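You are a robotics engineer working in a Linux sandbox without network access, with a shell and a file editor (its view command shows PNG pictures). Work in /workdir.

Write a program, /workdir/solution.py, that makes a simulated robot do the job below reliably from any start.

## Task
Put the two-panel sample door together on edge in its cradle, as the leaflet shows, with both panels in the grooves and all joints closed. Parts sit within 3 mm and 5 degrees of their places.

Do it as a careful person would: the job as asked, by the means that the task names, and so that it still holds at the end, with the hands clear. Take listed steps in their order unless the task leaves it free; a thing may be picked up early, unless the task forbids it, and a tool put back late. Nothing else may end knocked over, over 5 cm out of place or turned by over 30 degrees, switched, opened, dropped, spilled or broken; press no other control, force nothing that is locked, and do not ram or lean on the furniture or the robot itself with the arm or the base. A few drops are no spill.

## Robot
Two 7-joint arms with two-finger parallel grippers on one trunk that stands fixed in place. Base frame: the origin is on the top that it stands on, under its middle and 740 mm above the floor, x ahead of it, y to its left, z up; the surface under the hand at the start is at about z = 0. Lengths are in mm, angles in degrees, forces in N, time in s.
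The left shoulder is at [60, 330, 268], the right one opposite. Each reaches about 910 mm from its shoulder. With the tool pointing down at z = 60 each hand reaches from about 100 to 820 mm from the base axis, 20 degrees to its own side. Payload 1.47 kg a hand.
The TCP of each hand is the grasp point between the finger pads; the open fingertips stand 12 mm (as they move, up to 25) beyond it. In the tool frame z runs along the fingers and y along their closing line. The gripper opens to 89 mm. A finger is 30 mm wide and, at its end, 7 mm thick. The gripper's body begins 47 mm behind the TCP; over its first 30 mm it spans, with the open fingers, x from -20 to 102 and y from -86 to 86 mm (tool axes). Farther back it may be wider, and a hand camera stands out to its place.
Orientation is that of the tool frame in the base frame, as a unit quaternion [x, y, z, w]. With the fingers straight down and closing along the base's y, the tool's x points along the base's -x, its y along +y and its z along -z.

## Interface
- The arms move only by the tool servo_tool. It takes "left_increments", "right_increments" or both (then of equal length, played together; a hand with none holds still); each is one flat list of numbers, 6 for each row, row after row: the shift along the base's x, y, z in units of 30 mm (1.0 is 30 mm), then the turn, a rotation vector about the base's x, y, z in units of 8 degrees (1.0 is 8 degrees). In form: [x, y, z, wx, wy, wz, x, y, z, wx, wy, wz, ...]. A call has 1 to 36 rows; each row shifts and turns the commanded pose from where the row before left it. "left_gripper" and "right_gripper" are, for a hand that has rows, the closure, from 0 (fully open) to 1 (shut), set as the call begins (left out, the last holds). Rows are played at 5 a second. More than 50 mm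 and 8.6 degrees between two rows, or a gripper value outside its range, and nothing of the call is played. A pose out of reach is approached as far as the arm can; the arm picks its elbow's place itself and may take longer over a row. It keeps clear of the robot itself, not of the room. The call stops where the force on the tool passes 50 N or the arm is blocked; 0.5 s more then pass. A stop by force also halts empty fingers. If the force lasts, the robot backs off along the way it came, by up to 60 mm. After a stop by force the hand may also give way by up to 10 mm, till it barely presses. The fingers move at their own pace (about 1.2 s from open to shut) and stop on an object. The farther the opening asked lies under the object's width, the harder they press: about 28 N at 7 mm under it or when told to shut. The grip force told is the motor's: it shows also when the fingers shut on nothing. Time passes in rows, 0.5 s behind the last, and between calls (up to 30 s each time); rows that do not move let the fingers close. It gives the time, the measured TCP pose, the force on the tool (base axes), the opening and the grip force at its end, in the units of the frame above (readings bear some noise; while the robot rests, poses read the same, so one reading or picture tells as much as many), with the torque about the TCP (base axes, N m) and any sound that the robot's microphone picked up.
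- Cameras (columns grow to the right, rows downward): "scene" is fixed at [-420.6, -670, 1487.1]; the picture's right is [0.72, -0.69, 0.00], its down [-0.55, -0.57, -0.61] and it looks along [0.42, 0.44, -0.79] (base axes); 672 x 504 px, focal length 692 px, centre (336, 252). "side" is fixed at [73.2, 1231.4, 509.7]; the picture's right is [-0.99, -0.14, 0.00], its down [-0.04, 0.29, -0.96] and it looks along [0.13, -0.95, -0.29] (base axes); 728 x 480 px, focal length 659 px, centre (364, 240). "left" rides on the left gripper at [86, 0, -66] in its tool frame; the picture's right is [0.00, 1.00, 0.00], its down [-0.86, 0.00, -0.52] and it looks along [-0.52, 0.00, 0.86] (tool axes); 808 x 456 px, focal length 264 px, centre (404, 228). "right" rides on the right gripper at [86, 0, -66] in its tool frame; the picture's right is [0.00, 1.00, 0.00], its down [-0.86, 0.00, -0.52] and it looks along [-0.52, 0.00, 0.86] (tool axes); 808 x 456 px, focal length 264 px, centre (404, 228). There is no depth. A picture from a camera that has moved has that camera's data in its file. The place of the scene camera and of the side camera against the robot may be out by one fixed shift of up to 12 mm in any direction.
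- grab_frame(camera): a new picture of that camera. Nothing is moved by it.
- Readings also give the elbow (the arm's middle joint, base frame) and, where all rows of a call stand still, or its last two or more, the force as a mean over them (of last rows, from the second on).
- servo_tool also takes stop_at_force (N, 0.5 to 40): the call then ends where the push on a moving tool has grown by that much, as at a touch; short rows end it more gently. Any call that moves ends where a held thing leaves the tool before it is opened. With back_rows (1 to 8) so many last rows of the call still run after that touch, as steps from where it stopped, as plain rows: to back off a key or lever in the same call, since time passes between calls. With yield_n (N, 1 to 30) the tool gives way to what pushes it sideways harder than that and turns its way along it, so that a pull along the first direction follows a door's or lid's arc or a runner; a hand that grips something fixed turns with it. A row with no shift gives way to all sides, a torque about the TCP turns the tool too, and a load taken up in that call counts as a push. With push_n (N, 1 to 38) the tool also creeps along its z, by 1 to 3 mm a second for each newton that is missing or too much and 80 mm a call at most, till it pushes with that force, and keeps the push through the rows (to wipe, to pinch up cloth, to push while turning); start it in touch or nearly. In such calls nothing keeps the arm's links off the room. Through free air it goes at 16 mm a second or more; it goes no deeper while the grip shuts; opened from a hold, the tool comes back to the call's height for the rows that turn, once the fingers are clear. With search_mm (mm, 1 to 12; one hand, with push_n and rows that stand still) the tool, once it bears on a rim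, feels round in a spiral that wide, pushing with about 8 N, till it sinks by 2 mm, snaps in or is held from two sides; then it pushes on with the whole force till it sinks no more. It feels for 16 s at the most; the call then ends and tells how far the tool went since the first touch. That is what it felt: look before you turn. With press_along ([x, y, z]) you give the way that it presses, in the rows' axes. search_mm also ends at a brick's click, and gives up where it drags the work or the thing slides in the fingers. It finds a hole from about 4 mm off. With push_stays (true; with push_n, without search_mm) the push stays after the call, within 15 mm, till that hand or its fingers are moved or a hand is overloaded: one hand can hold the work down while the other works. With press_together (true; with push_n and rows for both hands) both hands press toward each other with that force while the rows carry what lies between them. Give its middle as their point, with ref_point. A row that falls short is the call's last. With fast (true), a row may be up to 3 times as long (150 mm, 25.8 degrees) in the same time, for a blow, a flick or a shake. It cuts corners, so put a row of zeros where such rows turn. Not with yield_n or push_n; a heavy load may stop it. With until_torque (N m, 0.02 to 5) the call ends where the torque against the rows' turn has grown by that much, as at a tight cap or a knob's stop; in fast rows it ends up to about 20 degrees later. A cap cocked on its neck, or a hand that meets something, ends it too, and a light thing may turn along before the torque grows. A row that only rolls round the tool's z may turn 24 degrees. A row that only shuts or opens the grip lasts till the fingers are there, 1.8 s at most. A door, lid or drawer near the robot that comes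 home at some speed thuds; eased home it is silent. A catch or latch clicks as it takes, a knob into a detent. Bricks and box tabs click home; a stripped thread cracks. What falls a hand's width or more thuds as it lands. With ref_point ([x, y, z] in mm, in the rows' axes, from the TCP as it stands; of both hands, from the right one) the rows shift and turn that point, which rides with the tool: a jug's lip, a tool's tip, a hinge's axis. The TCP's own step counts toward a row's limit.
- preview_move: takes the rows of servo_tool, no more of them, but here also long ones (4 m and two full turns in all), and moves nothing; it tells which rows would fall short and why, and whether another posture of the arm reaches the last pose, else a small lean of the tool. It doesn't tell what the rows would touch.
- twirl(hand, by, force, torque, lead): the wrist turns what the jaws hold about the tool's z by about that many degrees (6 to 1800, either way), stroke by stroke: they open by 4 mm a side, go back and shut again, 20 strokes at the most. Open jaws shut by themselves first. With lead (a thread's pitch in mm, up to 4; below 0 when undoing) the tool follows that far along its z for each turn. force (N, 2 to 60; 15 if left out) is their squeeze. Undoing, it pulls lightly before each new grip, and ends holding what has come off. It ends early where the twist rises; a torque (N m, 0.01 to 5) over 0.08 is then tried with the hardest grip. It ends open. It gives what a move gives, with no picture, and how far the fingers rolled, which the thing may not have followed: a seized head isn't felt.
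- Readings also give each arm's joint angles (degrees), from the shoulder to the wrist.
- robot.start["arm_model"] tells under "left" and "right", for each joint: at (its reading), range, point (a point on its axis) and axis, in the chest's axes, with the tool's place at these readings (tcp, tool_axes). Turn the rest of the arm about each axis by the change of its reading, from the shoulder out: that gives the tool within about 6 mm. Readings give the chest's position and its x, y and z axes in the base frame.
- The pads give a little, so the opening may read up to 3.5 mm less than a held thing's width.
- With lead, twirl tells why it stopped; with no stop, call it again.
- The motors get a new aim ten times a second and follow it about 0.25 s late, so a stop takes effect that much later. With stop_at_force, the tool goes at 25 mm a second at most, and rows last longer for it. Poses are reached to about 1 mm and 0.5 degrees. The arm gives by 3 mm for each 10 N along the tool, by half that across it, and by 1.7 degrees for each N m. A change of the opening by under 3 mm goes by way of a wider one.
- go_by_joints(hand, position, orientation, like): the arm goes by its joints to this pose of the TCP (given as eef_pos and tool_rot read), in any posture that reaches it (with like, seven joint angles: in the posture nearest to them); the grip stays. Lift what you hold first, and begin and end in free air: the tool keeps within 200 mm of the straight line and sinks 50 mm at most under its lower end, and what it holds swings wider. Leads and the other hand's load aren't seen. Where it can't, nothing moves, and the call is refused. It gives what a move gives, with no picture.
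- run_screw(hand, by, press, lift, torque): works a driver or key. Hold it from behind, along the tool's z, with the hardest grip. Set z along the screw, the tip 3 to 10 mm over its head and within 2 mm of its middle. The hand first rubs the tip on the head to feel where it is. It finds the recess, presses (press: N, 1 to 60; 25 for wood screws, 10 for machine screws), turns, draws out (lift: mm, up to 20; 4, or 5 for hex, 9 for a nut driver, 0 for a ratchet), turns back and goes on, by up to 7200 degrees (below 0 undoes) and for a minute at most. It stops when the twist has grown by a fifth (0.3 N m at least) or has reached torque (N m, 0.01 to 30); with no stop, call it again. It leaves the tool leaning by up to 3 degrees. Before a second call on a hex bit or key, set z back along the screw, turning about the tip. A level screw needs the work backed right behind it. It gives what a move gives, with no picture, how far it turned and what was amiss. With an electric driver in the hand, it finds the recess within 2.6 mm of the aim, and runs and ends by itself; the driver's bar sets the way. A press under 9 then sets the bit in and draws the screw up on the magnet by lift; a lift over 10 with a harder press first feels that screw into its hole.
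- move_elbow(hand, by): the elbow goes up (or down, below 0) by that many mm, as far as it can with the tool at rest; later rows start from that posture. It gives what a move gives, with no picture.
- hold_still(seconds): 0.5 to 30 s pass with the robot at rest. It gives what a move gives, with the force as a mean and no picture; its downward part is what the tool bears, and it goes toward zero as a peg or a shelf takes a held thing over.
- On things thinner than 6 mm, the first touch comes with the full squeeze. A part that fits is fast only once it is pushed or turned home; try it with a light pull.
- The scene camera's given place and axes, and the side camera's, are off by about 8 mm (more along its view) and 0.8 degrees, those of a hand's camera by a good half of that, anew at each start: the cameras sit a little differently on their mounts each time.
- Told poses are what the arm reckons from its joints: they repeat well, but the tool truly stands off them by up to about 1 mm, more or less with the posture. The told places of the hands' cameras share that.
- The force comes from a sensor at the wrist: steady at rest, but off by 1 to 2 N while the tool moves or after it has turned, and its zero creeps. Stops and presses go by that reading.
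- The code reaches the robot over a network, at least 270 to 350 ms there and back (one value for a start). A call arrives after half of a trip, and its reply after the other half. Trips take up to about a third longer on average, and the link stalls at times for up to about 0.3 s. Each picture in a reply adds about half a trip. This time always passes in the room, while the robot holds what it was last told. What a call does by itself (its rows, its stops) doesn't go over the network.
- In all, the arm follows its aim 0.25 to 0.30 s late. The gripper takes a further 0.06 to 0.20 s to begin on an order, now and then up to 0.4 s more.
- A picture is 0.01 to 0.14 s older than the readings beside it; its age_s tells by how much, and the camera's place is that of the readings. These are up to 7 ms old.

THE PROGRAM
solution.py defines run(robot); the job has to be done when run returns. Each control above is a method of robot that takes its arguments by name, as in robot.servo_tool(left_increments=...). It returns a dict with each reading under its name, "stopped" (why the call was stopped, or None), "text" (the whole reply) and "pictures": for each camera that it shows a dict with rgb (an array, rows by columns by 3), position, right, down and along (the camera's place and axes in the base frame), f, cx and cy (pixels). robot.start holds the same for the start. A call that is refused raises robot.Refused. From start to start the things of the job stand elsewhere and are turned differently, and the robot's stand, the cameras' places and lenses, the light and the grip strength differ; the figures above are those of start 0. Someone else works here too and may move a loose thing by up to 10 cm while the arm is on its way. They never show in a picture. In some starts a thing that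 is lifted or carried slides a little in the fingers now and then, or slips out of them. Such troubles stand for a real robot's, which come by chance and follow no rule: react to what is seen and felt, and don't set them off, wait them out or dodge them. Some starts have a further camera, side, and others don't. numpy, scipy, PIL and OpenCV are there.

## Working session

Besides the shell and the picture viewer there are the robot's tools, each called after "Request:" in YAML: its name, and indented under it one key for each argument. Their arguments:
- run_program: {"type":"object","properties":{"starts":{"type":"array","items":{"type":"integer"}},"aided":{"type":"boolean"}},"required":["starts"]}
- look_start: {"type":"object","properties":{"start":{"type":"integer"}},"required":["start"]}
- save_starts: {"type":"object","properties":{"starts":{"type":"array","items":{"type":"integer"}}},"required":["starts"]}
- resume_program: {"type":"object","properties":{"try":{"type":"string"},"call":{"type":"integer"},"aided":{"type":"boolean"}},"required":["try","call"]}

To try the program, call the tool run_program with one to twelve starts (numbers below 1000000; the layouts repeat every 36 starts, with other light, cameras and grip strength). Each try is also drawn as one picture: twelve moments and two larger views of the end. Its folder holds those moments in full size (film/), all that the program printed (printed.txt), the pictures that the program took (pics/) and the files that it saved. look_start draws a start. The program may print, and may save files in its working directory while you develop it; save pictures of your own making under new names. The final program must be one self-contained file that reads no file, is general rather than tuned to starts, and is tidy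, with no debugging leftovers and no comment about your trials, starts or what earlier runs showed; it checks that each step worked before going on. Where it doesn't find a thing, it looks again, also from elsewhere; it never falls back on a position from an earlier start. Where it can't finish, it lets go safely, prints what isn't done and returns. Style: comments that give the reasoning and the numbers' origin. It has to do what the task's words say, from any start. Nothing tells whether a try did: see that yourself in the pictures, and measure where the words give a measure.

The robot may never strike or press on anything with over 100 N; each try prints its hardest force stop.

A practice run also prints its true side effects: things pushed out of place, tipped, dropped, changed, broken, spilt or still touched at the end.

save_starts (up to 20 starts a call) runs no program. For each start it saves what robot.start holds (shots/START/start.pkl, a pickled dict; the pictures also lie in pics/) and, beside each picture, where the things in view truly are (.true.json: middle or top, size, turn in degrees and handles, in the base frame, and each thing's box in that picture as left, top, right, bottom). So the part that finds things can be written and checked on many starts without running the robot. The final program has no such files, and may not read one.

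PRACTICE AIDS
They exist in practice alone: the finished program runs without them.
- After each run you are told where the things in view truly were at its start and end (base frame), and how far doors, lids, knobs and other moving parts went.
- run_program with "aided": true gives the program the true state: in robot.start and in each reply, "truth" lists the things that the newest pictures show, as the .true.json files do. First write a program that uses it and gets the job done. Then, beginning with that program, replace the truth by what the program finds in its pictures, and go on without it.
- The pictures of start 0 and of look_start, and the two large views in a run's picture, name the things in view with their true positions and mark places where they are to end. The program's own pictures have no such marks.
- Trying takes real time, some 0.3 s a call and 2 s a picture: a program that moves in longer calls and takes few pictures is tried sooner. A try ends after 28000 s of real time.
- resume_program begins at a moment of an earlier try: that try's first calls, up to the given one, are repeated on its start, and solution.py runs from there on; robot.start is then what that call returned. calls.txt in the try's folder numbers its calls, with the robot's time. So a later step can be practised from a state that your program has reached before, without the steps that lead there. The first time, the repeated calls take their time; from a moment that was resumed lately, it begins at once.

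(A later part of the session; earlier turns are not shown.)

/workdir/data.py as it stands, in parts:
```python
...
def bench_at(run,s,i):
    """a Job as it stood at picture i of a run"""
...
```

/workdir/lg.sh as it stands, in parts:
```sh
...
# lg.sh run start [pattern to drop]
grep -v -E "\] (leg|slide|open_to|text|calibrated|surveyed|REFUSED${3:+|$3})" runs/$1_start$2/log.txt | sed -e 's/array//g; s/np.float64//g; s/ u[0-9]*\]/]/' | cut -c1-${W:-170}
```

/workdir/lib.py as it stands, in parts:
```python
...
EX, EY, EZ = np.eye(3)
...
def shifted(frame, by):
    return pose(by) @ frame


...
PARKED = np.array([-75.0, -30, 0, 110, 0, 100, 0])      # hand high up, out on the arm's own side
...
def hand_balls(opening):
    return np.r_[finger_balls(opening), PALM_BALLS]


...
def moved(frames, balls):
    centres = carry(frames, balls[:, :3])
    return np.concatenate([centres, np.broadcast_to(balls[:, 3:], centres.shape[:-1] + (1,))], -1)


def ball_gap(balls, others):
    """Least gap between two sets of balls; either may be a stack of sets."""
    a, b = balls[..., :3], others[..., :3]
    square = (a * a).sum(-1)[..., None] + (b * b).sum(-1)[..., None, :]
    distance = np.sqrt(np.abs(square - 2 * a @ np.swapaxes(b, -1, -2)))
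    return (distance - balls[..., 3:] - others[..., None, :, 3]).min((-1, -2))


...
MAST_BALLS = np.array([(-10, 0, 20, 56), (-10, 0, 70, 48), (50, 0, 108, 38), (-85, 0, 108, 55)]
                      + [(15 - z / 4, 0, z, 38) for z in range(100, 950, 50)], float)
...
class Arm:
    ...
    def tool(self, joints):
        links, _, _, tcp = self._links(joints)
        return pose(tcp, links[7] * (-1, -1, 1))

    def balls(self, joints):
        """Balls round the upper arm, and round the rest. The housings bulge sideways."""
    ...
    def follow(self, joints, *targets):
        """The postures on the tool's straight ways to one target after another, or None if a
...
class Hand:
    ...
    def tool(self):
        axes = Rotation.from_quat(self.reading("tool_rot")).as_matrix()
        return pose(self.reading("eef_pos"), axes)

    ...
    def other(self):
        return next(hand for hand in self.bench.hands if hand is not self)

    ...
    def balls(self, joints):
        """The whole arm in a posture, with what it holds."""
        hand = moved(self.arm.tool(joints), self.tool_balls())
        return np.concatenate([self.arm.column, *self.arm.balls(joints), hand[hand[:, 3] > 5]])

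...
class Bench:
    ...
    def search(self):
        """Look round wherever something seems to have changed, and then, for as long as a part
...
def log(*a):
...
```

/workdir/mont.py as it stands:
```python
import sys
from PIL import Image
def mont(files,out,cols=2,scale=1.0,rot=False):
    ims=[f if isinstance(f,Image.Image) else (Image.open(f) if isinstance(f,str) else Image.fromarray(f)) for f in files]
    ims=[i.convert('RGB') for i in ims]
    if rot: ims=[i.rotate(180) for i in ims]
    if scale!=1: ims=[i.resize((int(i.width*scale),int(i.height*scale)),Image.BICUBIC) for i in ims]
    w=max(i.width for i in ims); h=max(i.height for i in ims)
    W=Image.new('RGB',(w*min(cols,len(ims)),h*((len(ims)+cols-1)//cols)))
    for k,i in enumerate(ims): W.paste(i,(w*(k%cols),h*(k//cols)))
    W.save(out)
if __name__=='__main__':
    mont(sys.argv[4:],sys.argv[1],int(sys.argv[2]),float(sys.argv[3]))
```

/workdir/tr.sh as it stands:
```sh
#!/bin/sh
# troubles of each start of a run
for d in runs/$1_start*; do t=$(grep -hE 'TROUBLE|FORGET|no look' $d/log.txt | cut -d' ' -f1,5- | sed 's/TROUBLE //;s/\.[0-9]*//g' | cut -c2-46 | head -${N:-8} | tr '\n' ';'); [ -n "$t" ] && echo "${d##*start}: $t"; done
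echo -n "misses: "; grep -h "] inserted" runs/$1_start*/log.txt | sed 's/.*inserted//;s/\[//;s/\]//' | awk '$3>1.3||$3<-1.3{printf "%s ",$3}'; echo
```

```bash
cd /workdir && cp keep/final_041.py solution.py; N=20 ./tr.sh 042; echo; grep -n -B12 -A6 "met something" runs/042_start171/log.txt | sed -e 's/array//g; s/np.float64//g; s/ u[0-9]*\]/]/' | cut -c1-260
```

```text
171: c255 the fingers met something on their way d;c276 FORGET endrail [145 126 9];
174: c178 a part has slipped out of the fingers;c179 FORGET twin [471 400 79];c252 the fingers met something on their way d;c268 FORGET endrail [451 -6 9];c333 the left arm finds no clear way;c408 the left arm finds no clear way;c432 FORGET endrail [477 195 9];c511 a part has slipped out of the fingers;c512 FORGET endrail [347 116 177];c548 a part has slipped out of the fingers;c549 FORGET endrail [516 42 40];c597 a part has slipped out of the fingers;c598 FORGET endrail [517 43 64];c643 a part has slipped out of the fingers;c644 FORGET endrail [409 63 142];
175: c207 the fingers met something on their way d;c223 FORGET endrail [462 -58 8];c251 the fingers didn't close on the part;c291 the fingers didn't close on the part;
misses: 8.14 137.83 

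181-[c241 p57 t488] leg right [ 421. -260. 348.] [-35. -35. 28. 127. 30. 79. 58.] off 2 open 42.40
182-[c242 p57 t490] leg right [175. 61. 210.] [ 7. -41. 55. 144. 58. 59. 117.] off 1 open 42.40
183-[c243 p57 t492] leg right [151. 97. 116.] [ -7. -37. 83. 144. 76. 45. 108.] off 2 open 42.40
184-[c246 p58 t497] leg right [111. 123. 202.] [ 12. -7. 60. 128. 36. 58. 33.] off 0 open 42.40
185-[c247 p58 t500] leg right [216. 81. 128.] [ 30. 21. 38. 111. -2. 72. -43.] off 0 open 42.40
186-[c248 p58 t501] leg right [181. 146. 112.] [ 35. 35. 44. 99. -11. 75. -32.] off 0 open 42.40
187-[c250 p59 t502] recheck endrail 2 [144.88 126.5 9.98] (([ 0.46, -0.29, -0.57, -0.4 , -0.07, 0. ]), (0.89))
188-[c250 p59 t502] pick right cost 3.82 tcp [-19.36 0. -0.67] z [0.87 0. 0.5 ] width 45.00 to [325. 117. 122.] 69.00 69.00
189-[c251 p59 t506] open_to 69.00 -> 68.40 grip 0.1 F [ 0. 0.1 -0.2]
190-[c252 p59 t509] leg right [146. 127. 99.] [ 24. 27. 48. 117. 8. 58. -120.] off 1 open 68.40
191-[c255 p60 t514] text {} t: 514.6 left_eef_pos: [137.5, 618.0, 436.4] left_tool_rot: [0.794, 0.608, 0.001, -0.001] left_wrist_force: [0.3, -0.4, -0.7] left_torque: [0.06, 0.05, 0.01] left_opening: 69.2 left_grip_force: 0.1 left_joint angles: [-72.2, -30.2, 
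192-[c255 p60 t514] slide right [ 0. -0.3 -70. 0. 0. 0. ] left [ -0.5 -0.7 -14. -0.2 -0. -0.2] F [ 0.5 -0.7 1.5] open 68.40 stopped in row 14 (right hand): the force on the tool changed by as much as was asked; the commanded pose now lies on the row's line, as
193:[c255 p60 t514] TROUBLE the fingers met something on their way down
194-[c256 p60 t518] slide right [-0. 0.3 70. 0. 0. 0. ] left [ 0.1 0.4 0.5 -0.1 0.1 -0.2] F [ 0.1 -0.1 -0.2] open 68.40
195-[c257 p60 t521] leg right [253. 89. 276.] [ 35. 10. 27. 96. 6. 89. -114.] off 0 open 68.40
196-[c258 p60 t522] leg right [195. 144. 327.] [ 42. 13. 27. 86. 14. 93. -112.] off 5 open 68.40
197-[c260 p61 t523] doubt endrail [145.34 126.21 9.41] 1 33 198 [-0.02 0.1 -0. 0. 0. 0.01]
198-[c261 p61 t528] leg right [189. 70. 333.] [ 43. -1. 23. 100. 10. 94. -113.] off 8 open 68.40
199-[c262 p61 t529] leg right [112. 77. 325.] [ 58. -16. 19. 117. 11. 77. -136.] off 0 open 68.40
```

```bash
cd /workdir && sed -n '/met something/,$p' runs/042_start175/log.txt | grep -v -E "\] (leg|text)" | sed -e 's/array//g; s/np.float64//g; s/ u[0-9]*\]/]/' | cut -c1-240 | head -60; echo ....; grep -B12 "met something" runs/042_start175/log.txt | sed -e 's/array//g; s/np.float64//g; s/ u[0-9]*\]/]/' | cut -c1-240
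```

```text
[c207 p48 t445] TROUBLE the fingers met something on their way down
[c208 p48 t450] slide left [ 0. -0. 70. 0. 0. 0.] left [-2.2 3.5 2.2 0.6 0.6 -0.2] F [-0.1 -0.1 0.2] open 68.90
[c211 p49 t454] doubt endrail [462.01 -58.07 8.93] 1 16 245 [-0.01 0.09 0.02 0. -0. 0.01]
[c214 p50 t459] doubt endrail [462.01 -58.07 8.93] 1 12 277 [-0.14 -0.08 0.01 0. -0. 0. ]
[c217 p51 t464] doubt endrail [462.01 -58.07 8.93] 1 20 363 [ 0.67 -1.07 0.51 -0.02 0.03 0.09]
[c220 p52 t469] doubt endrail [462.01 -58.07 8.93] 1 23 362 [ 0.87 -1.39 0.84 -0.01 0.01 0.02]
[c223 p53 t475] doubt endrail [462.01 -58.07 8.93] 1 18 278 [ 0.22 -0.34 -0. -0. -0. 0.02]
[c223 p53 t475] leaflet [ 5.61 0.76 -0. 0. -0. 0.61]
[c223 p53 t475] doubt endrail [462.01 -58.07 8.93] 5 140 1525 [ 1.75 -3.28 0.99 0.02 -0.05 0.01]
[c223 p53 t475] FORGET endrail [462.01 -58.07 8.93]
[c223 p53 t475] searched [([464.1, -60.6])] ('panel', ([ 389.1, -449.6, 78.3])) ('panel', ([ 320. , -449.8, 78.6])) ('stile', ([ 325.2, -129.6, 34.3])) ('stile', ([ 186.9, -341.5, 22. ])) ('endrail', ([153.5, 199.5, 9.6])) ('twin', ([ 324.3
[c235 p55 t502] recheck rail 2 [ 481.48 -112.52 9.97] (([-0.94, -0.79, -0.8 , 0.39, 0.16, -0.01]), (0.86))
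[c235 p55 t502] grooves (([153., 199., 10.]), ([-0.46, 1.35])) (([ 324., -130., 121.]), ([1.19, 1.35])) (([ 481., -113., 9.]), ([-0.76, 0.93]))
[c235 p55 t502] == advance right end rail endrail [153.49 199.47 9.63] wanted tilt 0
[c241 p57 t515] recheck endrail 2 [153.49 199.47 9.63] (([-0.18, 0.09, -0.94, 0.1 , 0.03, 0.04]), (0.93))
[c241 p57 t515] pick right cost 7.36 tcp [19.41 0. 16.58] z [-0.71 0. -0.71] width 45.00 to [ 325. -277. 122.] 69.00 69.00
[c242 p57 t518] open_to 69.00 -> 69.30 grip 0.0 F [ 0.4 -0.4 -0.8]
[c248 p58 t531] slide right [ -0. 0. -70. 0. 0. 0.] left [ 0.2 0. -32.9 -0.1 0.2 -0. ] F [ 0.2 0. -0.1] open 69.30
[c251 p59 t534] open_to 33.00 -> 33.20 grip 0.1 F [ 0.3 -0.1 -0.1]
[c251 p59 t534] TROUBLE the fingers didn't close on the part
[c252 p59 t538] slide right [ 0. -0. 70. 0. -0. 0.] left [ -0. 0.2 -32.5 -0.1 0.2 -0. ] F [ 0. 0.1 -0.1] open 33.20
[c271 p64 t581] searched [([136.8, 197.5])] ('panel', ([ 389.1, -449.6, 78.3])) ('panel', ([ 320. , -449.8, 78.6])) ('stile', ([ 325.2, -129.6, 34.3])) ('stile', ([ 186.9, -341.5, 22. ])) ('endrail', ([153.3, 199.6, 8.7])) ('twin', ([ 324.3
[c271 p64 t581] grooves (([153., 200., 9.]), ([-0.46, 1.35])) (([ 324., -130., 121.]), ([1.19, 1.35])) (([ 481., -113., 9.]), ([-0.76, 0.93]))
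[c271 p64 t581] == advance right end rail endrail [153.3 199.56 8.69] wanted tilt 0
[c278 p66 t596] recheck endrail 2 [153.3 199.56 8.69] (([ 0.24, 0.39, 1.37, -0.05, -0.05, -0.02]), (0.87))
[c278 p66 t596] pick right cost 6.72 tcp [18.46 0. 16.58] z [-0.71 0. -0.71] width 45.00 to [ 325. -277. 122.] 69.00 69.00
[c281 p66 t604] open_to 69.00 -> 69.30 grip 0.0 F [-0.4 0.4 -0.2]
[c288 p67 t616] slide right [ 0. -0. -70. 0. 0. 0.] left [ -1.1 -0. -33.5 0.2 0.1 0.1] F [0.1 0.3 0.1] open 69.30
[c291 p68 t620] open_to 33.00 -> 33.20 grip 0.2 F [ 0.1 0.2 -0.1]
[c291 p68 t620] TROUBLE the fingers didn't close on the part
[c292 p68 t623] slide right [-0. 0. 70. 0. -0. -0.] left [ -0.1 0.4 -33.4 0.1 0.1 0. ] F [0.3 0. 0.1] open 33.20
[c311 p73 t662] searched [([138.2, 197.8])] ('panel', ([ 389.1, -449.6, 78.3])) ('panel', ([ 320. , -449.8, 78.6])) ('stile', ([ 325.2, -129.6, 34.3])) ('stile', ([ 186.9, -341.5, 22. ])) ('endrail', ([153.5, 199.9, 10.1])) ('twin', ([ 324.
[c311 p73 t662] grooves (([154., 200., 10.]), ([-0.46, 1.35])) (([ 324., -130., 121.]), ([1.19, 1.35])) (([ 481., -113., 9.]), ([-0.76, 0.93]))
[c311 p73 t662] == advance right end rail endrail [153.55 199.95 10.06] wanted tilt 0
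[c318 p75 t681] recheck endrail 2 [153.55 199.95 10.06] (([-0.42, 0.12, 0.37, 0.09, 0.01, -0. ]), (0.88))
[c318 p75 t681] pick right cost 9.49 tcp [16.44 0. -9.25] z [-0.5 0. 0.87] width 45.00 to [ 325. -277. 122.] 69.00 69.00
[c321 p75 t689] open_to 69.00 -> 69.30 grip 0.1 F [0.2 0.3 0.1]
[c327 p76 t701] slide right [ -0. 0.1 -70. 0. 0. -0. ] left [-0.4 -0.1 0.4 0. -0.2 -0.1] F [ 0. -0.1 0.3] open 69.30
[c330 p77 t705] open_to 33.00 -> 44.90 grip 28.0 F [0.1 0.4 0.2]
[c331 p77 t709] slide right [ 0. -0.1 70. 0. 0. -0. ] left [-0.3 0.4 0.4 0. -0.1 -0.1] F [-0.2 -0.3 -0.7] open 44.90
[c333 p77 t714] REFUSED right [35.0, -15.1, 4.6, 129.9, 95.8, 20.8, -16.9] [27.0, -37.4, 3.5, 155.7, 159.1, -37.1, 44.3] [-72.0, -30.2, -1.9, 110.2, -1.0, 99.9, 1.0] 44.90 True
[c333 p77 t714] REFUSED right [35.0, -15.1, 4.6, 129.9, 95.8, 20.8, -16.9] [31.3, -26.2, 3.9, 142.8, 127.3, -8.4, 13.7] [-72.0, -30.2, -1.9, 110.2, -1.0, 99.9, 1.0] 44.90 True
[c336 p77 t720] watcher [3.0, 3.0, 3.4, 3.5, 3.6, 3.8, 4.0, 4.6]
[c342 p79 t730] held 2 moved [ 1.4 0.47 0.34 0.3 -0.21 0. ] share 0.89 shown [1 1 1 1 1 1] [ 0.66 0.36 0.88 -0.1 0.05 0.03] [ 0.53 -0.5 0.14 -0. 0.04 -0.03]
[c343 p79 t733] slide right [ -1. -0.2 -32.8 -0.3 0.3 -0. ] left [-0.2 -0.7 -0.3 0.2 0.2 0. ] F [-0.4 0.2 -0.8] open 44.90
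[c344 p79 t738] slide right [ 0. 0. -41. 0. -0. -0.] left [-0.5 -0.9 -7.8 0.2 0.3 0. ] F [0.2 0.1 0.7] open 44.90 stopped in row 17 (right hand): the force on the tool changed by as much as was asked; the commanded pose now lies on the row'
[c344 p79 t738] inserted [ 0.46 0.87 -0.16 -0.16 -0.29 -0.03]
[c349 p81 t743] open_to 69.00 -> 69.30 grip 0.1 F [-0.1 -0.1 0.1]
[c350 p81 t745] slide right [-0. 0.4 70. -0. -0. 0. ] left [ 0.4 -1.3 0. -0.1 -0.1 0.1] F [ 0.2 -0.4 0. ] open 69.30
[c354 p83 t748] seated [-0.46 0.89 -0.13 0.05 -0.07 0.05] [482. 528.]
[c354 p83 t748] grooves (([ 325., -276., 122.]), ([-0.46, 1.35])) (([ 324., -130., 121.]), ([1.19, 1.35])) (([ 481., -113., 9.]), ([-0.76, 0.93]))
[c354 p83 t748] == advance left end rail endrail [ 480.54 -113.31 9.17] wanted tilt 0
[c365 p85 t769] recheck endrail 2 [ 480.54 -113.31 9.17] (([0.7 , 0.4 , 1.02, 0.09, 0.05, 0.05]), (0.87))
[c365 p85 t769] pick right cost 3.55 tcp [-19.36 0. 0.67] z [ 0.87 0. -0.5 ] width 45.00 to [325. 18. 122.] 69.00 69.00
[c369 p85 t779] open_to 69.00 -> 69.30 grip 0.2 F [-0.1 -0.9 0.2]
[c375 p86 t792] slide right [ -0.2 0.3 -70. -0. -0. -0. ] left [-0.2 1.2 0.2 -0.2 0.1 0.1] F [ 0.2 0.1 -0.3] open 69.30
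[c378 p87 t796] open_to 33.00 -> 44.90 grip 27.6 F [0. 0.3 0.1]
[c379 p87 t799] slide right [ 0.2 -0.3 70. -0. -0. -0. ] left [ 0.2 0.5 -0.6 -0.2 0.1 0.1] F [-0.1 -0.4 -0.1] open 44.90
[c381 p87 t804] watcher [2.4, 2.5, 2.6, 2.8, 2.8, 3.0, 3.4, 3.8]
[c387 p89 t814] held 2 moved [-1.1 -0.22 -1.07 0.27 -0.1 -0.38] share 0.87 shown [1 1 1 1 1 1] [-0.04 -0.01 0.13 0. 0. -0. ] [ 0.25 -0.06 0.02 0.03 0.03 0.01]
....
[c193 p45 t410] leg right [470. -10. 108.] [ 62. 34. -19. 93. -11. 75. -104.] off 3 open 69.30
[c196 p46 t417] leg right [498. -74. 112.] [ 20. 25. 2. 104. 22. 67. 88.] off 0 open 69.30
[c198 p47 t419] recheck endrail 2 [462.12 -57.86 9.76] (([-0.11, -0.21, -0.83, 0.09, 0.12, 0.01]), (0.92))
[c198 p47 t419] pick left cost 1.68 tcp [-15.89 0. -0. ] z [1. 0. 0.] width 45.00 to [ 470. -100. 10.] 69.00 69.00
[c199 p47 t428] leg right [449. -65. 178.] [ 17. 12. 8. 111. 20. 70. 94.] off 1 open 69.30
[c200 p47 t430] leg right [ 408. -346. 409.] [ -6. -20. 0. 106. 5. 97. 64.] off 0 open 69.30
[c201 p47 t433] leg right [ 137. -619. 437.] [-75. -30. 0. 110. 0. 100. 0.] off 3 open 69.30
[c202 p47 t435] open_to 69.00 -> 68.90 grip 0.0 F [ 1.5 -0.2 2.4]
[c203 p47 t437] leg left [512. 453. 298.] [-14. -2. -1. 108. -0. 74. 39.] off 1 open 68.90
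[c204 p47 t440] leg left [462. -58. 95.] [ 44. 26. 0. 106. -0. 49. 76.] off 0 open 68.90
[c207 p48 t445] text {} t: 445.8 left_eef_pos: [464.1, -60.6, 36.8] left_tool_rot: [0.961, 0.276, 0.003, 0.007] left_wrist_force: [-0.6, 0.9, 2.0] left_torque: [-0.04, -0.02, 0.0] left_opening: 69.3 left_grip_force: 0.0 left_joint angles: [
[c207 p48 t445] slide left [ -0. 0. -70. -0. 0. -0.] left [ -2.1 2.5 -12. 0.7 0.6 -0.1] F [-0.6 0.9 2. ] open 69.30 stopped in row 14 (left hand): the force on the tool changed by as much as was asked; the commanded pose now lies on the row
[c207 p48 t445] TROUBLE the fingers met something on their way down
```

```bash
cd /workdir && grep -B16 -A8 "finds no clear way" runs/042_start174/log.txt | sed -e 's/array//g; s/np.float64//g' | cut -c1-250
```

```text
[c327 p77 t713 u107] slide left [ 0.4 -5.4 15. -1.8 -1. -0.5] left [ 0.7 0.2 0.7 -0. 0. -0.1] F [-0.5 0.8 -1.4] open 45.10
[c327 p77 t713 u107] leg left [ 307. -177. 155.] [100. 24. -20. 114. -67. 58. 129.] off 34 open 45.10
[c327 p77 t713 u107] REFUSED left [129.1, 34.4, -54.0, 116.2, -49.6, 44.4, 120.2] [100.2, 23.9, -19.9, 114.4, -67.1, 57.9, 128.7] [-72.3, -30.3, -1.7, 110.4, -0.9, 99.8, 1.0] 45.10 True
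[c328 p77 t715 u107] leg left [ 307. -170. 137.] [115. 29. -37. 115. -58. 51. 124.] off 2 open 45.10
[c328 p77 t715 u107] REFUSED left [112.9, 28.5, -34.9, 115.3, -59.5, 51.9, 125.0] [100.2, 23.9, -19.9, 114.4, -67.1, 57.9, 128.7] [-72.3, -30.4, -1.7, 110.4, -0.9, 99.7, 1.0] 45.10 True
[c329 p77 t717 u107] leg left [ 306. -172. 142.] [107. 27. -28. 115. -63. 55. 127.] off 2 open 45.10
[c329 p77 t717 u107] REFUSED left [105.3, 26.2, -26.1, 114.5, -63.3, 55.4, 126.7] [100.2, 23.9, -19.9, 114.4, -67.1, 57.9, 128.7] [-72.3, -30.4, -1.7, 110.4, -0.9, 99.7, 1.0] 45.10 True
[c330 p77 t719 u107] slide left [ 0.3 -5. 13.7 -1.6 -0.9 -0.4] left [ 0.6 0.2 0.2 -0.3 0. -0.1] F [-0.4 0.9 -1.3] open 45.10
[c330 p77 t719 u107] leg left [ 307. -177. 155.] [100. 24. -20. 114. -67. 58. 129.] off 34 open 45.10
[c330 p77 t719 u107] REFUSED left [128.7, 34.1, -53.5, 116.0, -49.8, 44.7, 120.0] [100.2, 23.9, -19.9, 114.4, -67.1, 57.9, 128.7] [-72.3, -30.3, -1.7, 110.4, -0.9, 99.8, 1.0] 45.10 True
[c331 p77 t721 u107] leg left [ 307. -170. 138.] [114. 29. -37. 115. -58. 51. 124.] off 2 open 45.10
[c331 p77 t721 u107] REFUSED left [112.6, 28.4, -34.6, 115.1, -59.4, 52.0, 124.9] [100.2, 23.9, -19.9, 114.4, -67.1, 57.9, 128.7] [-72.3, -30.4, -1.7, 110.4, -0.9, 99.7, 1.0] 45.10 True
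[c332 p77 t722 u107] leg left [ 306. -172. 142.] [107. 26. -28. 115. -63. 55. 127.] off 3 open 45.10
[c332 p77 t722 u107] REFUSED left [105.2, 26.0, -25.7, 114.6, -63.7, 55.7, 127.0] [100.2, 23.9, -19.9, 114.4, -67.1, 57.9, 128.7] [-72.3, -30.4, -1.7, 110.4, -0.9, 99.7, 1.0] 45.10 True
[c333 p77 t724 u107] slide left [ 0.3 -4.7 13.1 -1.6 -0.8 -0.4] left [ 0.1 -0.2 -0.6 -0. -0.2 -0.1] F [-0.3 0.9 -0.6] open 45.10
[c333 p77 t724 u107] leg left [ 307. -177. 155.] [100. 24. -20. 114. -67. 58. 129.] off 35 open 45.10
[c333 p77 t724 u107] TROUBLE the left arm finds no clear way
[c334 p77 t726 u107] slide left [ 0. -0. 30. 0. 0. 0.] left [ 0.2 -0.2 29.7 -0.1 0.1 0. ] F [-0.1 0. -0.5] open 45.10
[c335 p77 t728 u107] leg left [ 276. -108. 215.] [108. 4. -23. 129. -67. 65. 125.] off 3 open 45.10
[c336 p77 t730 u107] leg left [ 453. -108. 231.] [ 95. 15. -39. 114. -49. 43. 66.] off 3 open 45.10
[c337 p77 t735 u107] leg left [505. 204. 99.] [ 103. 19. -82. 149. -10. 5. -127.] off 4 open 45.10
[c338 p77 t738 u107] slide left [ -0.2 0.1 -45.5 0. -0. 0. ] left [ 0.1 -0.4 0.3 -0. -0. -0.1] F [ 0. 0.1 -0.5] open 45.10
[c339 p77 t741 u107] text {} t: 741.8 left_eef_pos: [506.2, 204.6, 29.6] left_tool_rot: [-0.145, 0.955, 0.04, 0.256] left_wrist_force: [-0.5, 0.3, 0.5] left_torque: [-0.09, -0.09, -0.05] left_opening: 44.9 left_grip_force: 28.2 left_joint angles: [77
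[c339 p77 t741 u107] slide left [ 0. 0. -41. 0. 0. 0.] left [ -1. -0.3 -16.7 -0. -0. -0.1] F [-0.5 0.3 0.5] open 44.90 stopped in row 13 (left hand): the force on the tool changed by as much as was asked; the commanded pose now lies on the row's line
[c340 p77 t743 u107] open_to 69.00 -> 69.10 grip 0.0 F [0.1 0.1 0. ]
--
[c401 p86 t867 u116] slide left [ 2.4 -7.6 -5.1 6.9 1.2 -1.7] left [-0.1 -0.4 0.2 0.1 -0.1 -0.1] F [-0.7 1. -1. ] open 44.90
[c401 p86 t867 u116] leg left [ 307. -177. 155.] [100. 24. -20. 114. -67. 58. 129.] off 39 open 44.90
[c402 p86 t869 u116] leg left [ 277. -153. 167.] [112. 19. -29. 120. -64. 59. 129.] off 3 open 44.90
[c402 p86 t869 u116] REFUSED left [109.5, 18.6, -26.0, 120.3, -64.7, 59.3, 129.3] [100.2, 23.9, -19.9, 114.4, -67.1, 57.9, 128.7] [-72.2, -30.4, -1.8, 110.4, -0.9, 99.7, 1.0] 44.90 True
[c403 p86 t871 u116] slide left [ 29.3 -24.2 -11.8 0.1 -0.8 -0.2] left [-0.8 -0.4 0.1 0.2 0.1 0. ] F [-0.4 0.8 -1.4] open 44.90
[c403 p86 t871 u116] leg left [ 307. -177. 155.] [100. 24. -20. 114. -67. 58. 129.] off 38 open 44.90
[c404 p86 t873 u116] leg left [ 277. -153. 167.] [112. 19. -29. 120. -64. 59. 129.] off 3 open 44.90
[c404 p86 t873 u116] REFUSED left [109.5, 18.7, -26.0, 120.1, -64.1, 59.4, 128.6] [100.2, 23.9, -19.9, 114.4, -67.1, 57.9, 128.7] [-72.2, -30.4, -1.8, 110.4, -0.9, 99.7, 1.0] 44.90 True
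[c405 p86 t875 u116] slide left [ 29.3 -24.2 -11.8 0.1 -0.8 -0.2] left [-0.5 0.1 0.1 0.3 0. -0. ] F [-0.5 0.9 -0.8] open 44.90
[c405 p86 t875 u116] leg left [ 307. -177. 155.] [100. 24. -20. 114. -67. 58. 129.] off 38 open 44.90
[c406 p86 t877 u117] leg left [ 301. -161. 164.] [112. 21. -32. 121. -71. 54. 146.] off 3 open 44.90
[c406 p86 t877 u117] REFUSED left [109.8, 19.9, -29.6, 121.3, -71.5, 54.3, 146.2] [100.2, 23.9, -19.9, 114.4, -67.1, 57.9, 128.7] [-72.2, -30.4, -1.8, 110.4, -0.9, 99.7, 1.0] 44.90 True
[c407 p86 t879 u117] leg left [ 304. -169. 161.] [106. 22. -26. 118. -69. 56. 138.] off 0 open 44.90
[c407 p86 t879 u117] REFUSED left [106.3, 22.3, -26.1, 117.8, -69.1, 55.7, 137.6] [100.2, 23.9, -19.9, 114.4, -67.1, 57.9, 128.7] [-72.2, -30.4, -1.8, 110.4, -0.9, 99.7, 1.0] 44.90 True
[c408 p86 t881 u117] slide left [ 2.4 -7.6 -5.1 6.9 1.2 -1.7] left [ 0.2 -0.5 0.3 0.1 -0.1 0.1] F [-0.7 0.7 -1.1] open 44.90
[c408 p86 t881 u117] leg left [ 307. -177. 155.] [100. 24. -20. 114. -67. 58. 129.] off 40 open 44.90
[c408 p86 t881 u117] TROUBLE the left arm finds no clear way
[c409 p86 t883 u117] slide left [ 0. -0. 30. 0. 0. 0.] left [ 0.2 -0.5 30.4 0.1 -0.1 0.1] F [ 0. -0.1 -0.6] open 44.90
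[c410 p86 t884 u117] leg left [ 404. -121. 219.] [130. 25. -69. 122. -56. 37. 111.] off 2 open 44.90
[c411 p86 t888 u117] leg left [536. -14. 327.] [122. 34. -88. 109. -8. 43. -10.] off 0 open 44.90
[c412 p86 t891 u117] leg left [508. 205. 99.] [ 102. 19. -81. 149. -11. 5. -127.] off 3 open 44.90
[c413 p86 t894 u117] slide left [ 0.3 0.1 -45.3 -0. 0.1 0. ] left [ 0. 0.2 -0.4 0.1 0.2 -0. ] F [ 0.1 0. -0.6] open 44.90
[c414 p86 t898 u117] text {} t: 898.1 left_eef_pos: [508.4, 205.1, 28.1] left_tool_rot: [-0.145, 0.955, 0.038, 0.254] left_wrist_force: [-0.5, 0.1, 0.8] left_torque: [0.02, -0.03, -0.01] left_opening: 44.9 left_grip_force: 27.9 left_joint angles: [75
[c414 p86 t898 u117] slide left [ 0. 0. -41. 0. 0. 0.] left [ 0. 0.4 -15.3 0.1 -0.1 -0.1] F [-0.5 0.1 0.8] open 44.90 stopped in row 13 (left hand): the force on the tool changed by as much as was asked; the commanded pose now lies on the row's line,
[c415 p86 t899 u117] open_to 69.00 -> 69.10 grip 0.0 F [0.1 0.2 0. ]
```

```bash
cd /workdir && cat data.py; grep -n -E "c24[0-9] " runs/042_start175/log.txt | sed -e 's/array//g; s/np.float64//g' | cut -c1-200
```

```text
import os; os.environ['OFFLINE']='1'; os.environ.setdefault('OMP_NUM_THREADS','1'); os.environ.setdefault('OPENBLAS_NUM_THREADS','1')
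import glob,json,pickle,time,sys
from PIL import Image
from lib import *
from mont import mont
cv2.setNumThreads(1)
def records(d):
    out=[]
    with open(d+'/record.pkl','rb') as f:
        while True:
            try: out.append(pickle.load(f))
            except EOFError: return out
def survey_dir(s): return sorted(glob.glob(f'/workdir/runs/00[6-9]_start{s}'))[0]
def load(d):
    R=records(d); st=R[0][1]
    cams={h:Camera(R[0][2][h],pose(st[h+'_eef_pos'],Rotation.from_quat(st[h+'_tool_rot']).as_matrix())) for h in ('left','right')}
    files=[f for f in sorted(glob.glob(d+'/pics/*.png'),key=lambda f:int(f.split('/')[-1].split('_')[0])) if ('left' in f or 'right' in f)]
    files=files[-sum(r[0]=='view' for r in R):]
    views=[]
    for r,f in zip([r for r in R if r[0]=='view'],files):
        p=dict(r[2]); p['rgb']=np.array(Image.open(f).convert('RGB'))
        v=View(cams[r[1]],p,r[3]); v.state=r[4]; v.file=f; v.hand=r[1]; views.append(v)
    return cams,views,R
def truth(s):
    th={}
    for f in sorted(glob.glob(f'/workdir/shots/{s%36}/pics/*.true.json')):
        for t in json.load(open(f))['things']: th[(t['name'],tuple(t['centre']))]=t
    return list(th.values())
def true_cradle(s):
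    p=max([t['centre'] for t in truth(s) if 'primed' in t['name']])
    return np.array([round((p[0]-65)/25)*25,round((p[1]+320)/10)*10,0.])
def draw(v,bodies,z=1,lines=(),mask=False):
    im=cv2.resize(v.rgb,None,fx=z,fy=z,interpolation=cv2.INTER_CUBIC)
    if mask: im[cv2.resize(np.uint8(v.clear_to==FAR),None,fx=z,fy=z)==0,1]=160
    for b in bodies:
        for u in v.project(b.points()[v.visible(b,bodies)]):
            cv2.circle(im,tuple(int(round(x)) for x in (u+.5)*z-.5),0 if z<2 else 1,(255,0,0),-1)
    for l in lines:
        u=((v.project(l)+.5)*z-.5).clip(-1e4,1e4).round().astype(int)
        cv2.line(im,tuple(u[0].tolist()),tuple(u[1].tolist()),(255,0,255),1)
    return im
import re
SH={v:k for k,v in NAMES.items()}
def reload(run,s):
    """views of a full run, with the cameras as surveyed, the bodies as then known, and the truth"""
    d=f'/workdir/runs/{run}_start{s}'; cams,views,R=load(d)
    line=[l for l in open(d+'/log.txt') if 'surveyed' in l][0]
    for h,m in zip(('left','right'),re.findall(r'array\(\[(.*?)\]\)',line)):
        cams[h].error=np.array(eval(m)); cams[h].table_warmth=np.median([np.percentile(v.warmth,15) for v in views[:12] if v.hand==h])
    T={r[1]:r[2] for r in R if r[0]=='truth'}
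    for i,(v,r) in enumerate(zip(views,[r for r in R if r[0]=='view'])):
        v.bodies=[Body(SH[n],p) for n,p in r[5]]; v.truth=T.get(i)
    return cams,views
def crop(v,bodies,at,half=50,z=4):
    im=draw(v,bodies,z); u=((v.project(np.array(at,float))+.5)*z).astype(int); h=half*z
    return np.pad(im,((h,h),(h,h),(0,0)))[u[1]:u[1]+2*h,u[0]:u[0]+2*h]
def bench_at(run,s,i):
    """a Job as it stood at picture i of a run"""
    cams,V=reload(run,s); R=records(f'/workdir/runs/{run}_start{s}')
    class Rb: Refused=Exception; start=dict(R[0][1],pictures=R[0][2])
    job=Job(Rb); b=job.bench
    for h in b.hands: h.camera=cams[h.name]
    b.bodies=V[i].bodies; b.cradle=b.bodies[0]; b.overview=V[:12]; b.measure_table(); b.fence_in(); b.state=V[i].state
    return job,V
172:[c241 p57 t515 u94] recheck endrail 2 [153.49 199.47 9.63] (([-0.18, 0.09, -0.94, 0.1 , 0.03, 0.04]), (0.93))
173:[c241 p57 t515 u95] pick right cost 7.36 tcp [19.41 0. 16.58] z [-0.71 0. -0.71] width 45.00 to [ 325. -277. 122.] 69.00 69.00
174:[c242 p57 t518 u95] open_to 69.00 -> 69.30 grip 0.0 F [ 0.4 -0.4 -0.8]
175:[c243 p57 t521 u95] leg right [250. 86. 175.] [ 72. 1. -7. 124. 0. 54. 63.] off 8 open 69.30
176:[c244 p57 t523 u95] leg right [227. 135. 117.] [ 71. 13. 14. 128. -65. 52. 127.] off 1 open 69.30
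177:[c245 p57 t526 u95] leg right [137. 197. 98.] [ 77. 27. 23. 113. -65. 65. 133.] off 0 open 69.30
178:[c248 p58 t531 u95] slide right [ -0. 0. -70. 0. 0. 0.] left [ 0.2 0. -32.9 -0.1 0.2 -0. ] F [ 0.2 0. -0.1] open 69.30
```

```bash
cd /workdir && cat > t31.py <<'EOF'
from data import *
job,V=bench_at('042',174,20); b=job.bench; H={h.name:h for h in b.hands}
def parts(name,q,other,op):
    h=H[name]; arm=h.arm; q=np.array(q,float)
    upper,fore=arm.balls(q); hb=hand_balls(op); hand=moved(arm.tool(q),hb[hb[:,3]>5])
    oa=h.other.arm; ou,of=oa.balls(np.array(other,float))
    return np.array([ball_gap(fore,MAST_BALLS),ball_gap(hand,MAST_BALLS),ball_gap(upper,MAST_BALLS),ball_gap(np.r_[fore,hand],oa.column),ball_gap(np.r_[fore,hand],np.r_[ou,of]),ball_gap(np.r_[fore,hand],arm.column),ball_gap(hand,upper), ball_gap(moved(arm.tool(q),hb[(hb[:,3]>5)&(hb[:,2]>-150)]),fore)])
print('fore-mast hand-mast up-mast othercol otherarm owncol hand-up hand-fore')
seen=[]
for f in sorted(glob.glob('runs/0[34]*/log.txt')):
    for l in open(f):
        m=re.search(r'REFUSED (\w+) (\[.*?\]) (\[.*?\]) (\[.*?\]) ([\d.]+)',l)
        if m:
            a,e,o=map(eval,m.groups()[1:4])
            if np.abs(np.subtract(a,e)).max()<17 and not any(np.abs(np.subtract(e,s)).max()<3 for s in seen):
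                seen.append(e); print(f[5:18],m[1],np.round(e).astype(int),H[m[1]].arm.tool(np.array(e))[:3,3].round(),parts(m[1],e,o,float(m[5])).round())
print('175',parts('right',[77,27,23,113,-65,65,133],PARKED,69).round())
w=H['right'].arm.follow(np.array([77,27,23,113,-65,65,133.]),shifted(H['right'].arm.tool(np.array([77,27,23,113,-65,65,133.])),-70*EZ))
for q in w: print(q.round(),parts('right',q,PARKED,69).round())
EOF
python3 t31.py; echo; grep -h "] slide" runs/0[34]*/log.txt | python3 -c "
import sys,re,numpy as np
for l in sys.stdin:
    if 'stopped' in l: continue
    m=re.search(r'\] left \[(.*?)\]',l)
    v=np.array(m[1].split(),float)
    if np.linalg.norm(v[:3])>4 or np.linalg.norm(v[3:])>2.5: print(l[:170].strip())
" | head -40
```

```text
fore-mast hand-mast up-mast othercol otherarm owncol hand-up hand-fore
037_start118/ left [-30 -36  -8 127   3  90 -65] [292. 495. 355.] [158. 510. 165. 519.  43. 185. 212.  51.]
037_start118/ left [-39 -34  -7 124   3  92 -52] [269. 528. 371.] [157. 531. 167. 508.  24. 185. 227.  51.]
037_start118/ left [-39 -35 -16 115  -7  98  -9] [190. 592. 418.] [166. 562. 166. 519.  34. 185. 243.  54.]
037_start118/ left [-40 -35 -19 111 -11 102   9] [149. 607. 440.] [166. 560. 164. 519.  34. 185. 244.  54.]
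038_start133/ left [-62 -30  -9 110   0  99   7] [155. 617. 432.] [183. 572. 165. 513.  18. 185. 266.  54.]
038_start133/ left [-62 -31  -8 110  -4 101   5] [136. 616. 440.] [178. 565. 161. 508.  17. 185. 265.  54.]
038_start137/ right [-75 -30   0 110   0 100   0] [ 137. -619.  437.] [175. 568. 165. 505.   9. 185. 280.  55.]
038_start137/ right [-88 -31   8 110   4 101  -6] [ 137. -616.  439.] [175. 565. 171. 502.   5. 185. 264.  54.]
042_start171/ left [100  24 -19 114 -67  58 129] [ 305. -178.  156.] [ 49. 138. 187.  58.  10. 186. 353.  51.]
175 [ 22.  87. 180.   9.  29. 186. 349.  51.]
[ 77.  27.  23. 113. -65.  65. 133.] [ 22.  87. 180.   9.  29. 186. 349.  51.]
[ 77.  29.  23. 113. -66.  64. 135.] [ 20.  85. 178.   7.  39. 187. 349.  51.]
[ 78.  30.  22. 113. -67.  64. 136.] [ 19.  84. 175.   8.  44. 187. 349.  51.]
[ 78.  32.  22. 112. -69.  63. 138.] [ 20.  84. 172.   9.  49. 187. 350.  51.]
[ 78.  34.  21. 112. -70.  63. 139.] [ 23.  86. 169.   7.  56. 187. 351.  51.]
[ 79.  36.  20. 111. -71.  62. 140.] [ 21.  90. 166.   8.  59. 188. 352.  51.]
[ 79.  36.  20. 111. -71.  62. 140.] [ 21.  90. 166.   8.  59. 188. 352.  51.]

[c1080 p283 t2482 u445] slide right [ 0. 0. -160. 0. 0. 0.] left [ 0.5 0.2 -69.6 0.3 -0.2 0.2] F [ 0.4 0. -0.4] open 6.00
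[c379 p89 t808 u150] slide left [ 0. 0. -160. 0. 0. 0.] left [ -0. 0.2 -68.4 0.1 0.1 -0.2] F [ 0.5 -0.5 -0.9] open 6.10
[c491 p113 t1066 u193] slide left [ 0. 0. -160. 0. -0. -0.] left [ 0.2 0. -69.6 0.2 0.1 -0.2] F [ 0.2 -1. -1.1] open 6.10
[c644 p144 t1404 u225] slide right [ 0. 0. -160. 0. 0. 0.] left [ -0. 0. -70. -0.1 0.1 -0.3] F [ 0.1 -0.2 -0.7] open 6.10
[c536 p131 t1130 u203] slide left [ 0. 0. -160. 0. 0. 0.] left [ -0.5 0.2 -69.1 0.1 -0.2 0.2] F [-0.1 0. -0.7] open 5.90
[c683 p167 t1442 u269] slide right [ 0. 0. -160. 0. 0. 0.] left [ 0.8 0.1 -69.5 0. -0. 0.2] F [ 0.3 0. -0.7] open 5.90
[c714 p174 t1510 u284] slide right [ -0.7 0.1 -70. -0. -0. -0. ] left [ -0.4 0.4 -58. -0. -0. -0. ] F [ 0. -0.2 0.1] open 42.80
[c718 p175 t1517 u284] slide right [ 0.7 -0.1 70. 0. 0. 0. ] left [ -0.8 -0.6 -58. -0.2 -0. -0. ] F [ 0.2 0.3 -0.2] open 7.90
[c750 p183 t1593 u305] slide right [ -0.7 0.1 -70. -0. -0. -0. ] left [ -0.6 0.3 -57.1 -0. 0.1 -0.1] F [-0.2 0. -0.2] open 42.80
[c754 p184 t1601 u305] slide right [ 0.7 -0.1 70. 0. 0. 0. ] left [ -1.2 0.1 -58. -0. 0.1 -0.1] F [ 0.1 -0.3 -0.4] open 7.90
[c786 p192 t1674 u325] slide right [ -0.8 0.1 -70. -0. -0. -0. ] left [ -0.7 -0.2 -40.7 0. 0. -0. ] F [-0.1 -0.2 0.1] open 42.80
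[c790 p193 t1681 u325] slide right [ 0.8 -0.1 70. 0. 0. 0. ] left [ -0.7 -0.7 -40.6 -0.1 0.1 -0. ] F [-0.1 -0.2 -0.2] open 7.60
[c506 p118 t1081 u196] slide left [ 0. 0. -160. 0. 0. 0.] left [ 0.3 0.4 -70. -0.2 -0.3 -0.1] F [ 0.1 -0.1 -0.6] open 6.10
[c530 p120 t1138 u220] slide left [ 0. 0. -160. 0. 0. 0.] left [ -0.3 0. -69.8 0. 0.2 0.1] F [-0.5 0.1 -0.7] open 6.00
[c423 p100 t903 u173] slide right [ 0. 0. -160. 0. 0. 0.] left [ -0.1 -0.2 -70.2 -0.2 -0.2 0.1] F [ 0. 0.1 -0.7] open 5.90
[c559 p133 t1227 u210] slide right [ 0. 0. -160. 0. 0. 0.] left [ -0.4 -0.4 -69.4 0.2 0. -0.1] F [-0.3 -0.2 -0.6] open 5.90
[c154 p43 t1457 u70] slide left [-26.1 235.6 0. 0. 0. 0. ] left [-11.7 95.5 0.4 0.1 0.1 -0.2] F [-0.2 0.1 -0.1] open 0.00
[c437 p105 t946 u158] slide right [ 0. 0. -160. -0. -0. -0.] left [ 0.1 -0.1 -70.5 0.1 -0.1 0. ] F [ 0.2 -0.2 -0.4] open 6.00
[c450 p109 t977 u159] slide right [ 0. 0. -160. 0. -0. 0.] left [ -0.1 0. -71.1 0.1 0.1 0.4] F [-0.1 0.2 -0.8] open 6.00
[c463 p113 t1009 u160] slide right [ 0. 0. -160. 0. 0. -0.] left [ -0.3 -0.3 -69.6 0.3 -0.1 -0. ] F [-0.1 -0.3 -0.4] open 6.00
[c552 p133 t1216 u173] slide left [ 0. 0. -160. 0. 0. 0.] left [ -0.3 -0.2 -69.4 0.2 0.2 0.1] F [-0.1 0.1 -0.6] open 6.00
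[c371 p89 t786 u137] slide left [ 0. 0. -160. 0. 0. 0.] left [ -0.3 0.6 -69.6 0.1 -0.1 0. ] F [-0.2 0. -0.6] open 6.10
[c524 p127 t1133 u184] slide left [56. -1. 39.8 -0.7 19.5 -2.4] left [ 5.7 1.4 0.3 -0.6 0.6 -0.5] F [ 0. -0.1 0.1] open 88.90
[c525 p127 t1136 u184] slide left [-14.7 -3.9 19.7 21.7 0. -12.5] left [ 5.6 1.1 0. -0.2 0.6 -0.4] F [0.2 0. 0.1] open 88.90
[c528 p127 t1144 u184] slide left [35. 0. 60.6 0. 0. 0. ] left [ 5.2 1.2 1.1 -0.4 0.6 -0.4] F [ 0.1 -0.2 0.1] open 12.20
[c566 p136 t1228 u192] slide right [58.5 2.1 37.3 -0.5 19.4 -2.1] left [ 5.2 -1.2 -0.7 -0.6 0.6 -0.7] F [0.5 0.2 0.2] open 88.90
[c567 p136 t1230 u192] slide right [-14.7 -3.9 19.7 21.7 0. -12.5] left [ 4.9 -1.7 -1.3 -0.3 1.1 -0.1] F [-0.3 -0.2 0. ] open 88.90
[c570 p136 t1238 u192] slide right [35. 0. 60.6 0. 0. 0. ] left [ 4.3 -1.6 -1.1 -0.4 1. -0.1] F [-0.2 0. -0.1] open 12.20
[c625 p149 t1358 u204] slide left [ 0. 0. -160. 0. 0. 0.] left [ -0.9 0.4 -70.5 0.1 -0.1 0.2] F [ 0.3 -0.2 -0.5] open 6.10
[c466 p113 t955 u165] slide left [ 0. 0. -160. 0. 0. 0.] left [ -0.2 -0.3 -69.6 -0.2 0.2 -0.2] F [ 0.6 0.3 -0.6] open 5.90
[c608 p146 t1224 u198] slide left [ 0. 0. -160. 0. 0. 0.] left [ -0.4 0.1 -70.1 -0.2 0.2 -0.2] F [-0.3 -0.7 -1. ] open 5.90
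[c592 p139 t1347 u296] slide right [ 0. 0. -160. 0. 0. 0.] left [ 0.1 -0.4 -69.7 0. -0. 0.1] F [ 0.3 0.2 -1.2] open 6.10
[c734 p171 t1655 u327] slide right [ 0. 0. -160. 0. 0. 0.] left [ -0.3 0.1 -69.5 0. 0.3 0. ] F [-0.4 -0.2 -1.1] open 6.10
[c387 p90 t857 u141] slide left [-16.6 251.5 0. 0. 0. 0. ] left [ -5.8 108.1 0.4 -0.1 0.2 -0. ] F [ 0.4 -1.1 0.3] open 0.00
[c593 p137 t1305 u202] slide left [ 0. 0. -160. 0. 0. 0.] left [ 0. 0.4 -69.8 -0.1 0.2 0.1] F [ 0. -0.2 -0.6] open 6.10
[c672 p155 t1472 u213] slide left [ 0. 0. -160. 0. 0. 0.] left [ -0.4 -0.4 -70.1 0.1 0. -0.1] F [ 0. 0.2 -0.9] open 6.10
[c427 p104 t861 u154] slide left [ 0. 0. -160. 0. 0. 0.] left [ 0.1 -0.3 -69.3 -0.2 -0.1 0.3] F [-0.1 0. -1. ] open 6.00
[c541 p128 t1123 u173] slide left [ 0. 0. -160. 0. 0. 0.] left [ -0.8 -0.1 -69.9 -0. 0.1 -0.1] F [ 0.1 -1.1 -0.3] open 6.00
[c364 p89 t771 u131] slide right [ 0. 0. -160. 0. 0. 0.] left [ -0. -0.2 -70. -0.3 -0. -0.1] F [ 0.2 0. -1. ] open 5.90
[c416 p101 t875 u140] slide left [ 0. 0. -160. 0. 0. 0.] left [ -0.6 0.3 -69.6 -0.1 -0. -0. ] F [-0.1 0.1 -0.6] open 5.90Traceback (most recent call last):
  File "<string>", line 7, in <module>
    if np.linalg.norm(v[:3])>4 or np.linalg.norm(v[3:])>2.5: print(l[:170].strip())
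                                                             ~~~~~^^^^^^^^^^^^^^^^^
BrokenPipeError: [Errno 32] Broken pipe
```

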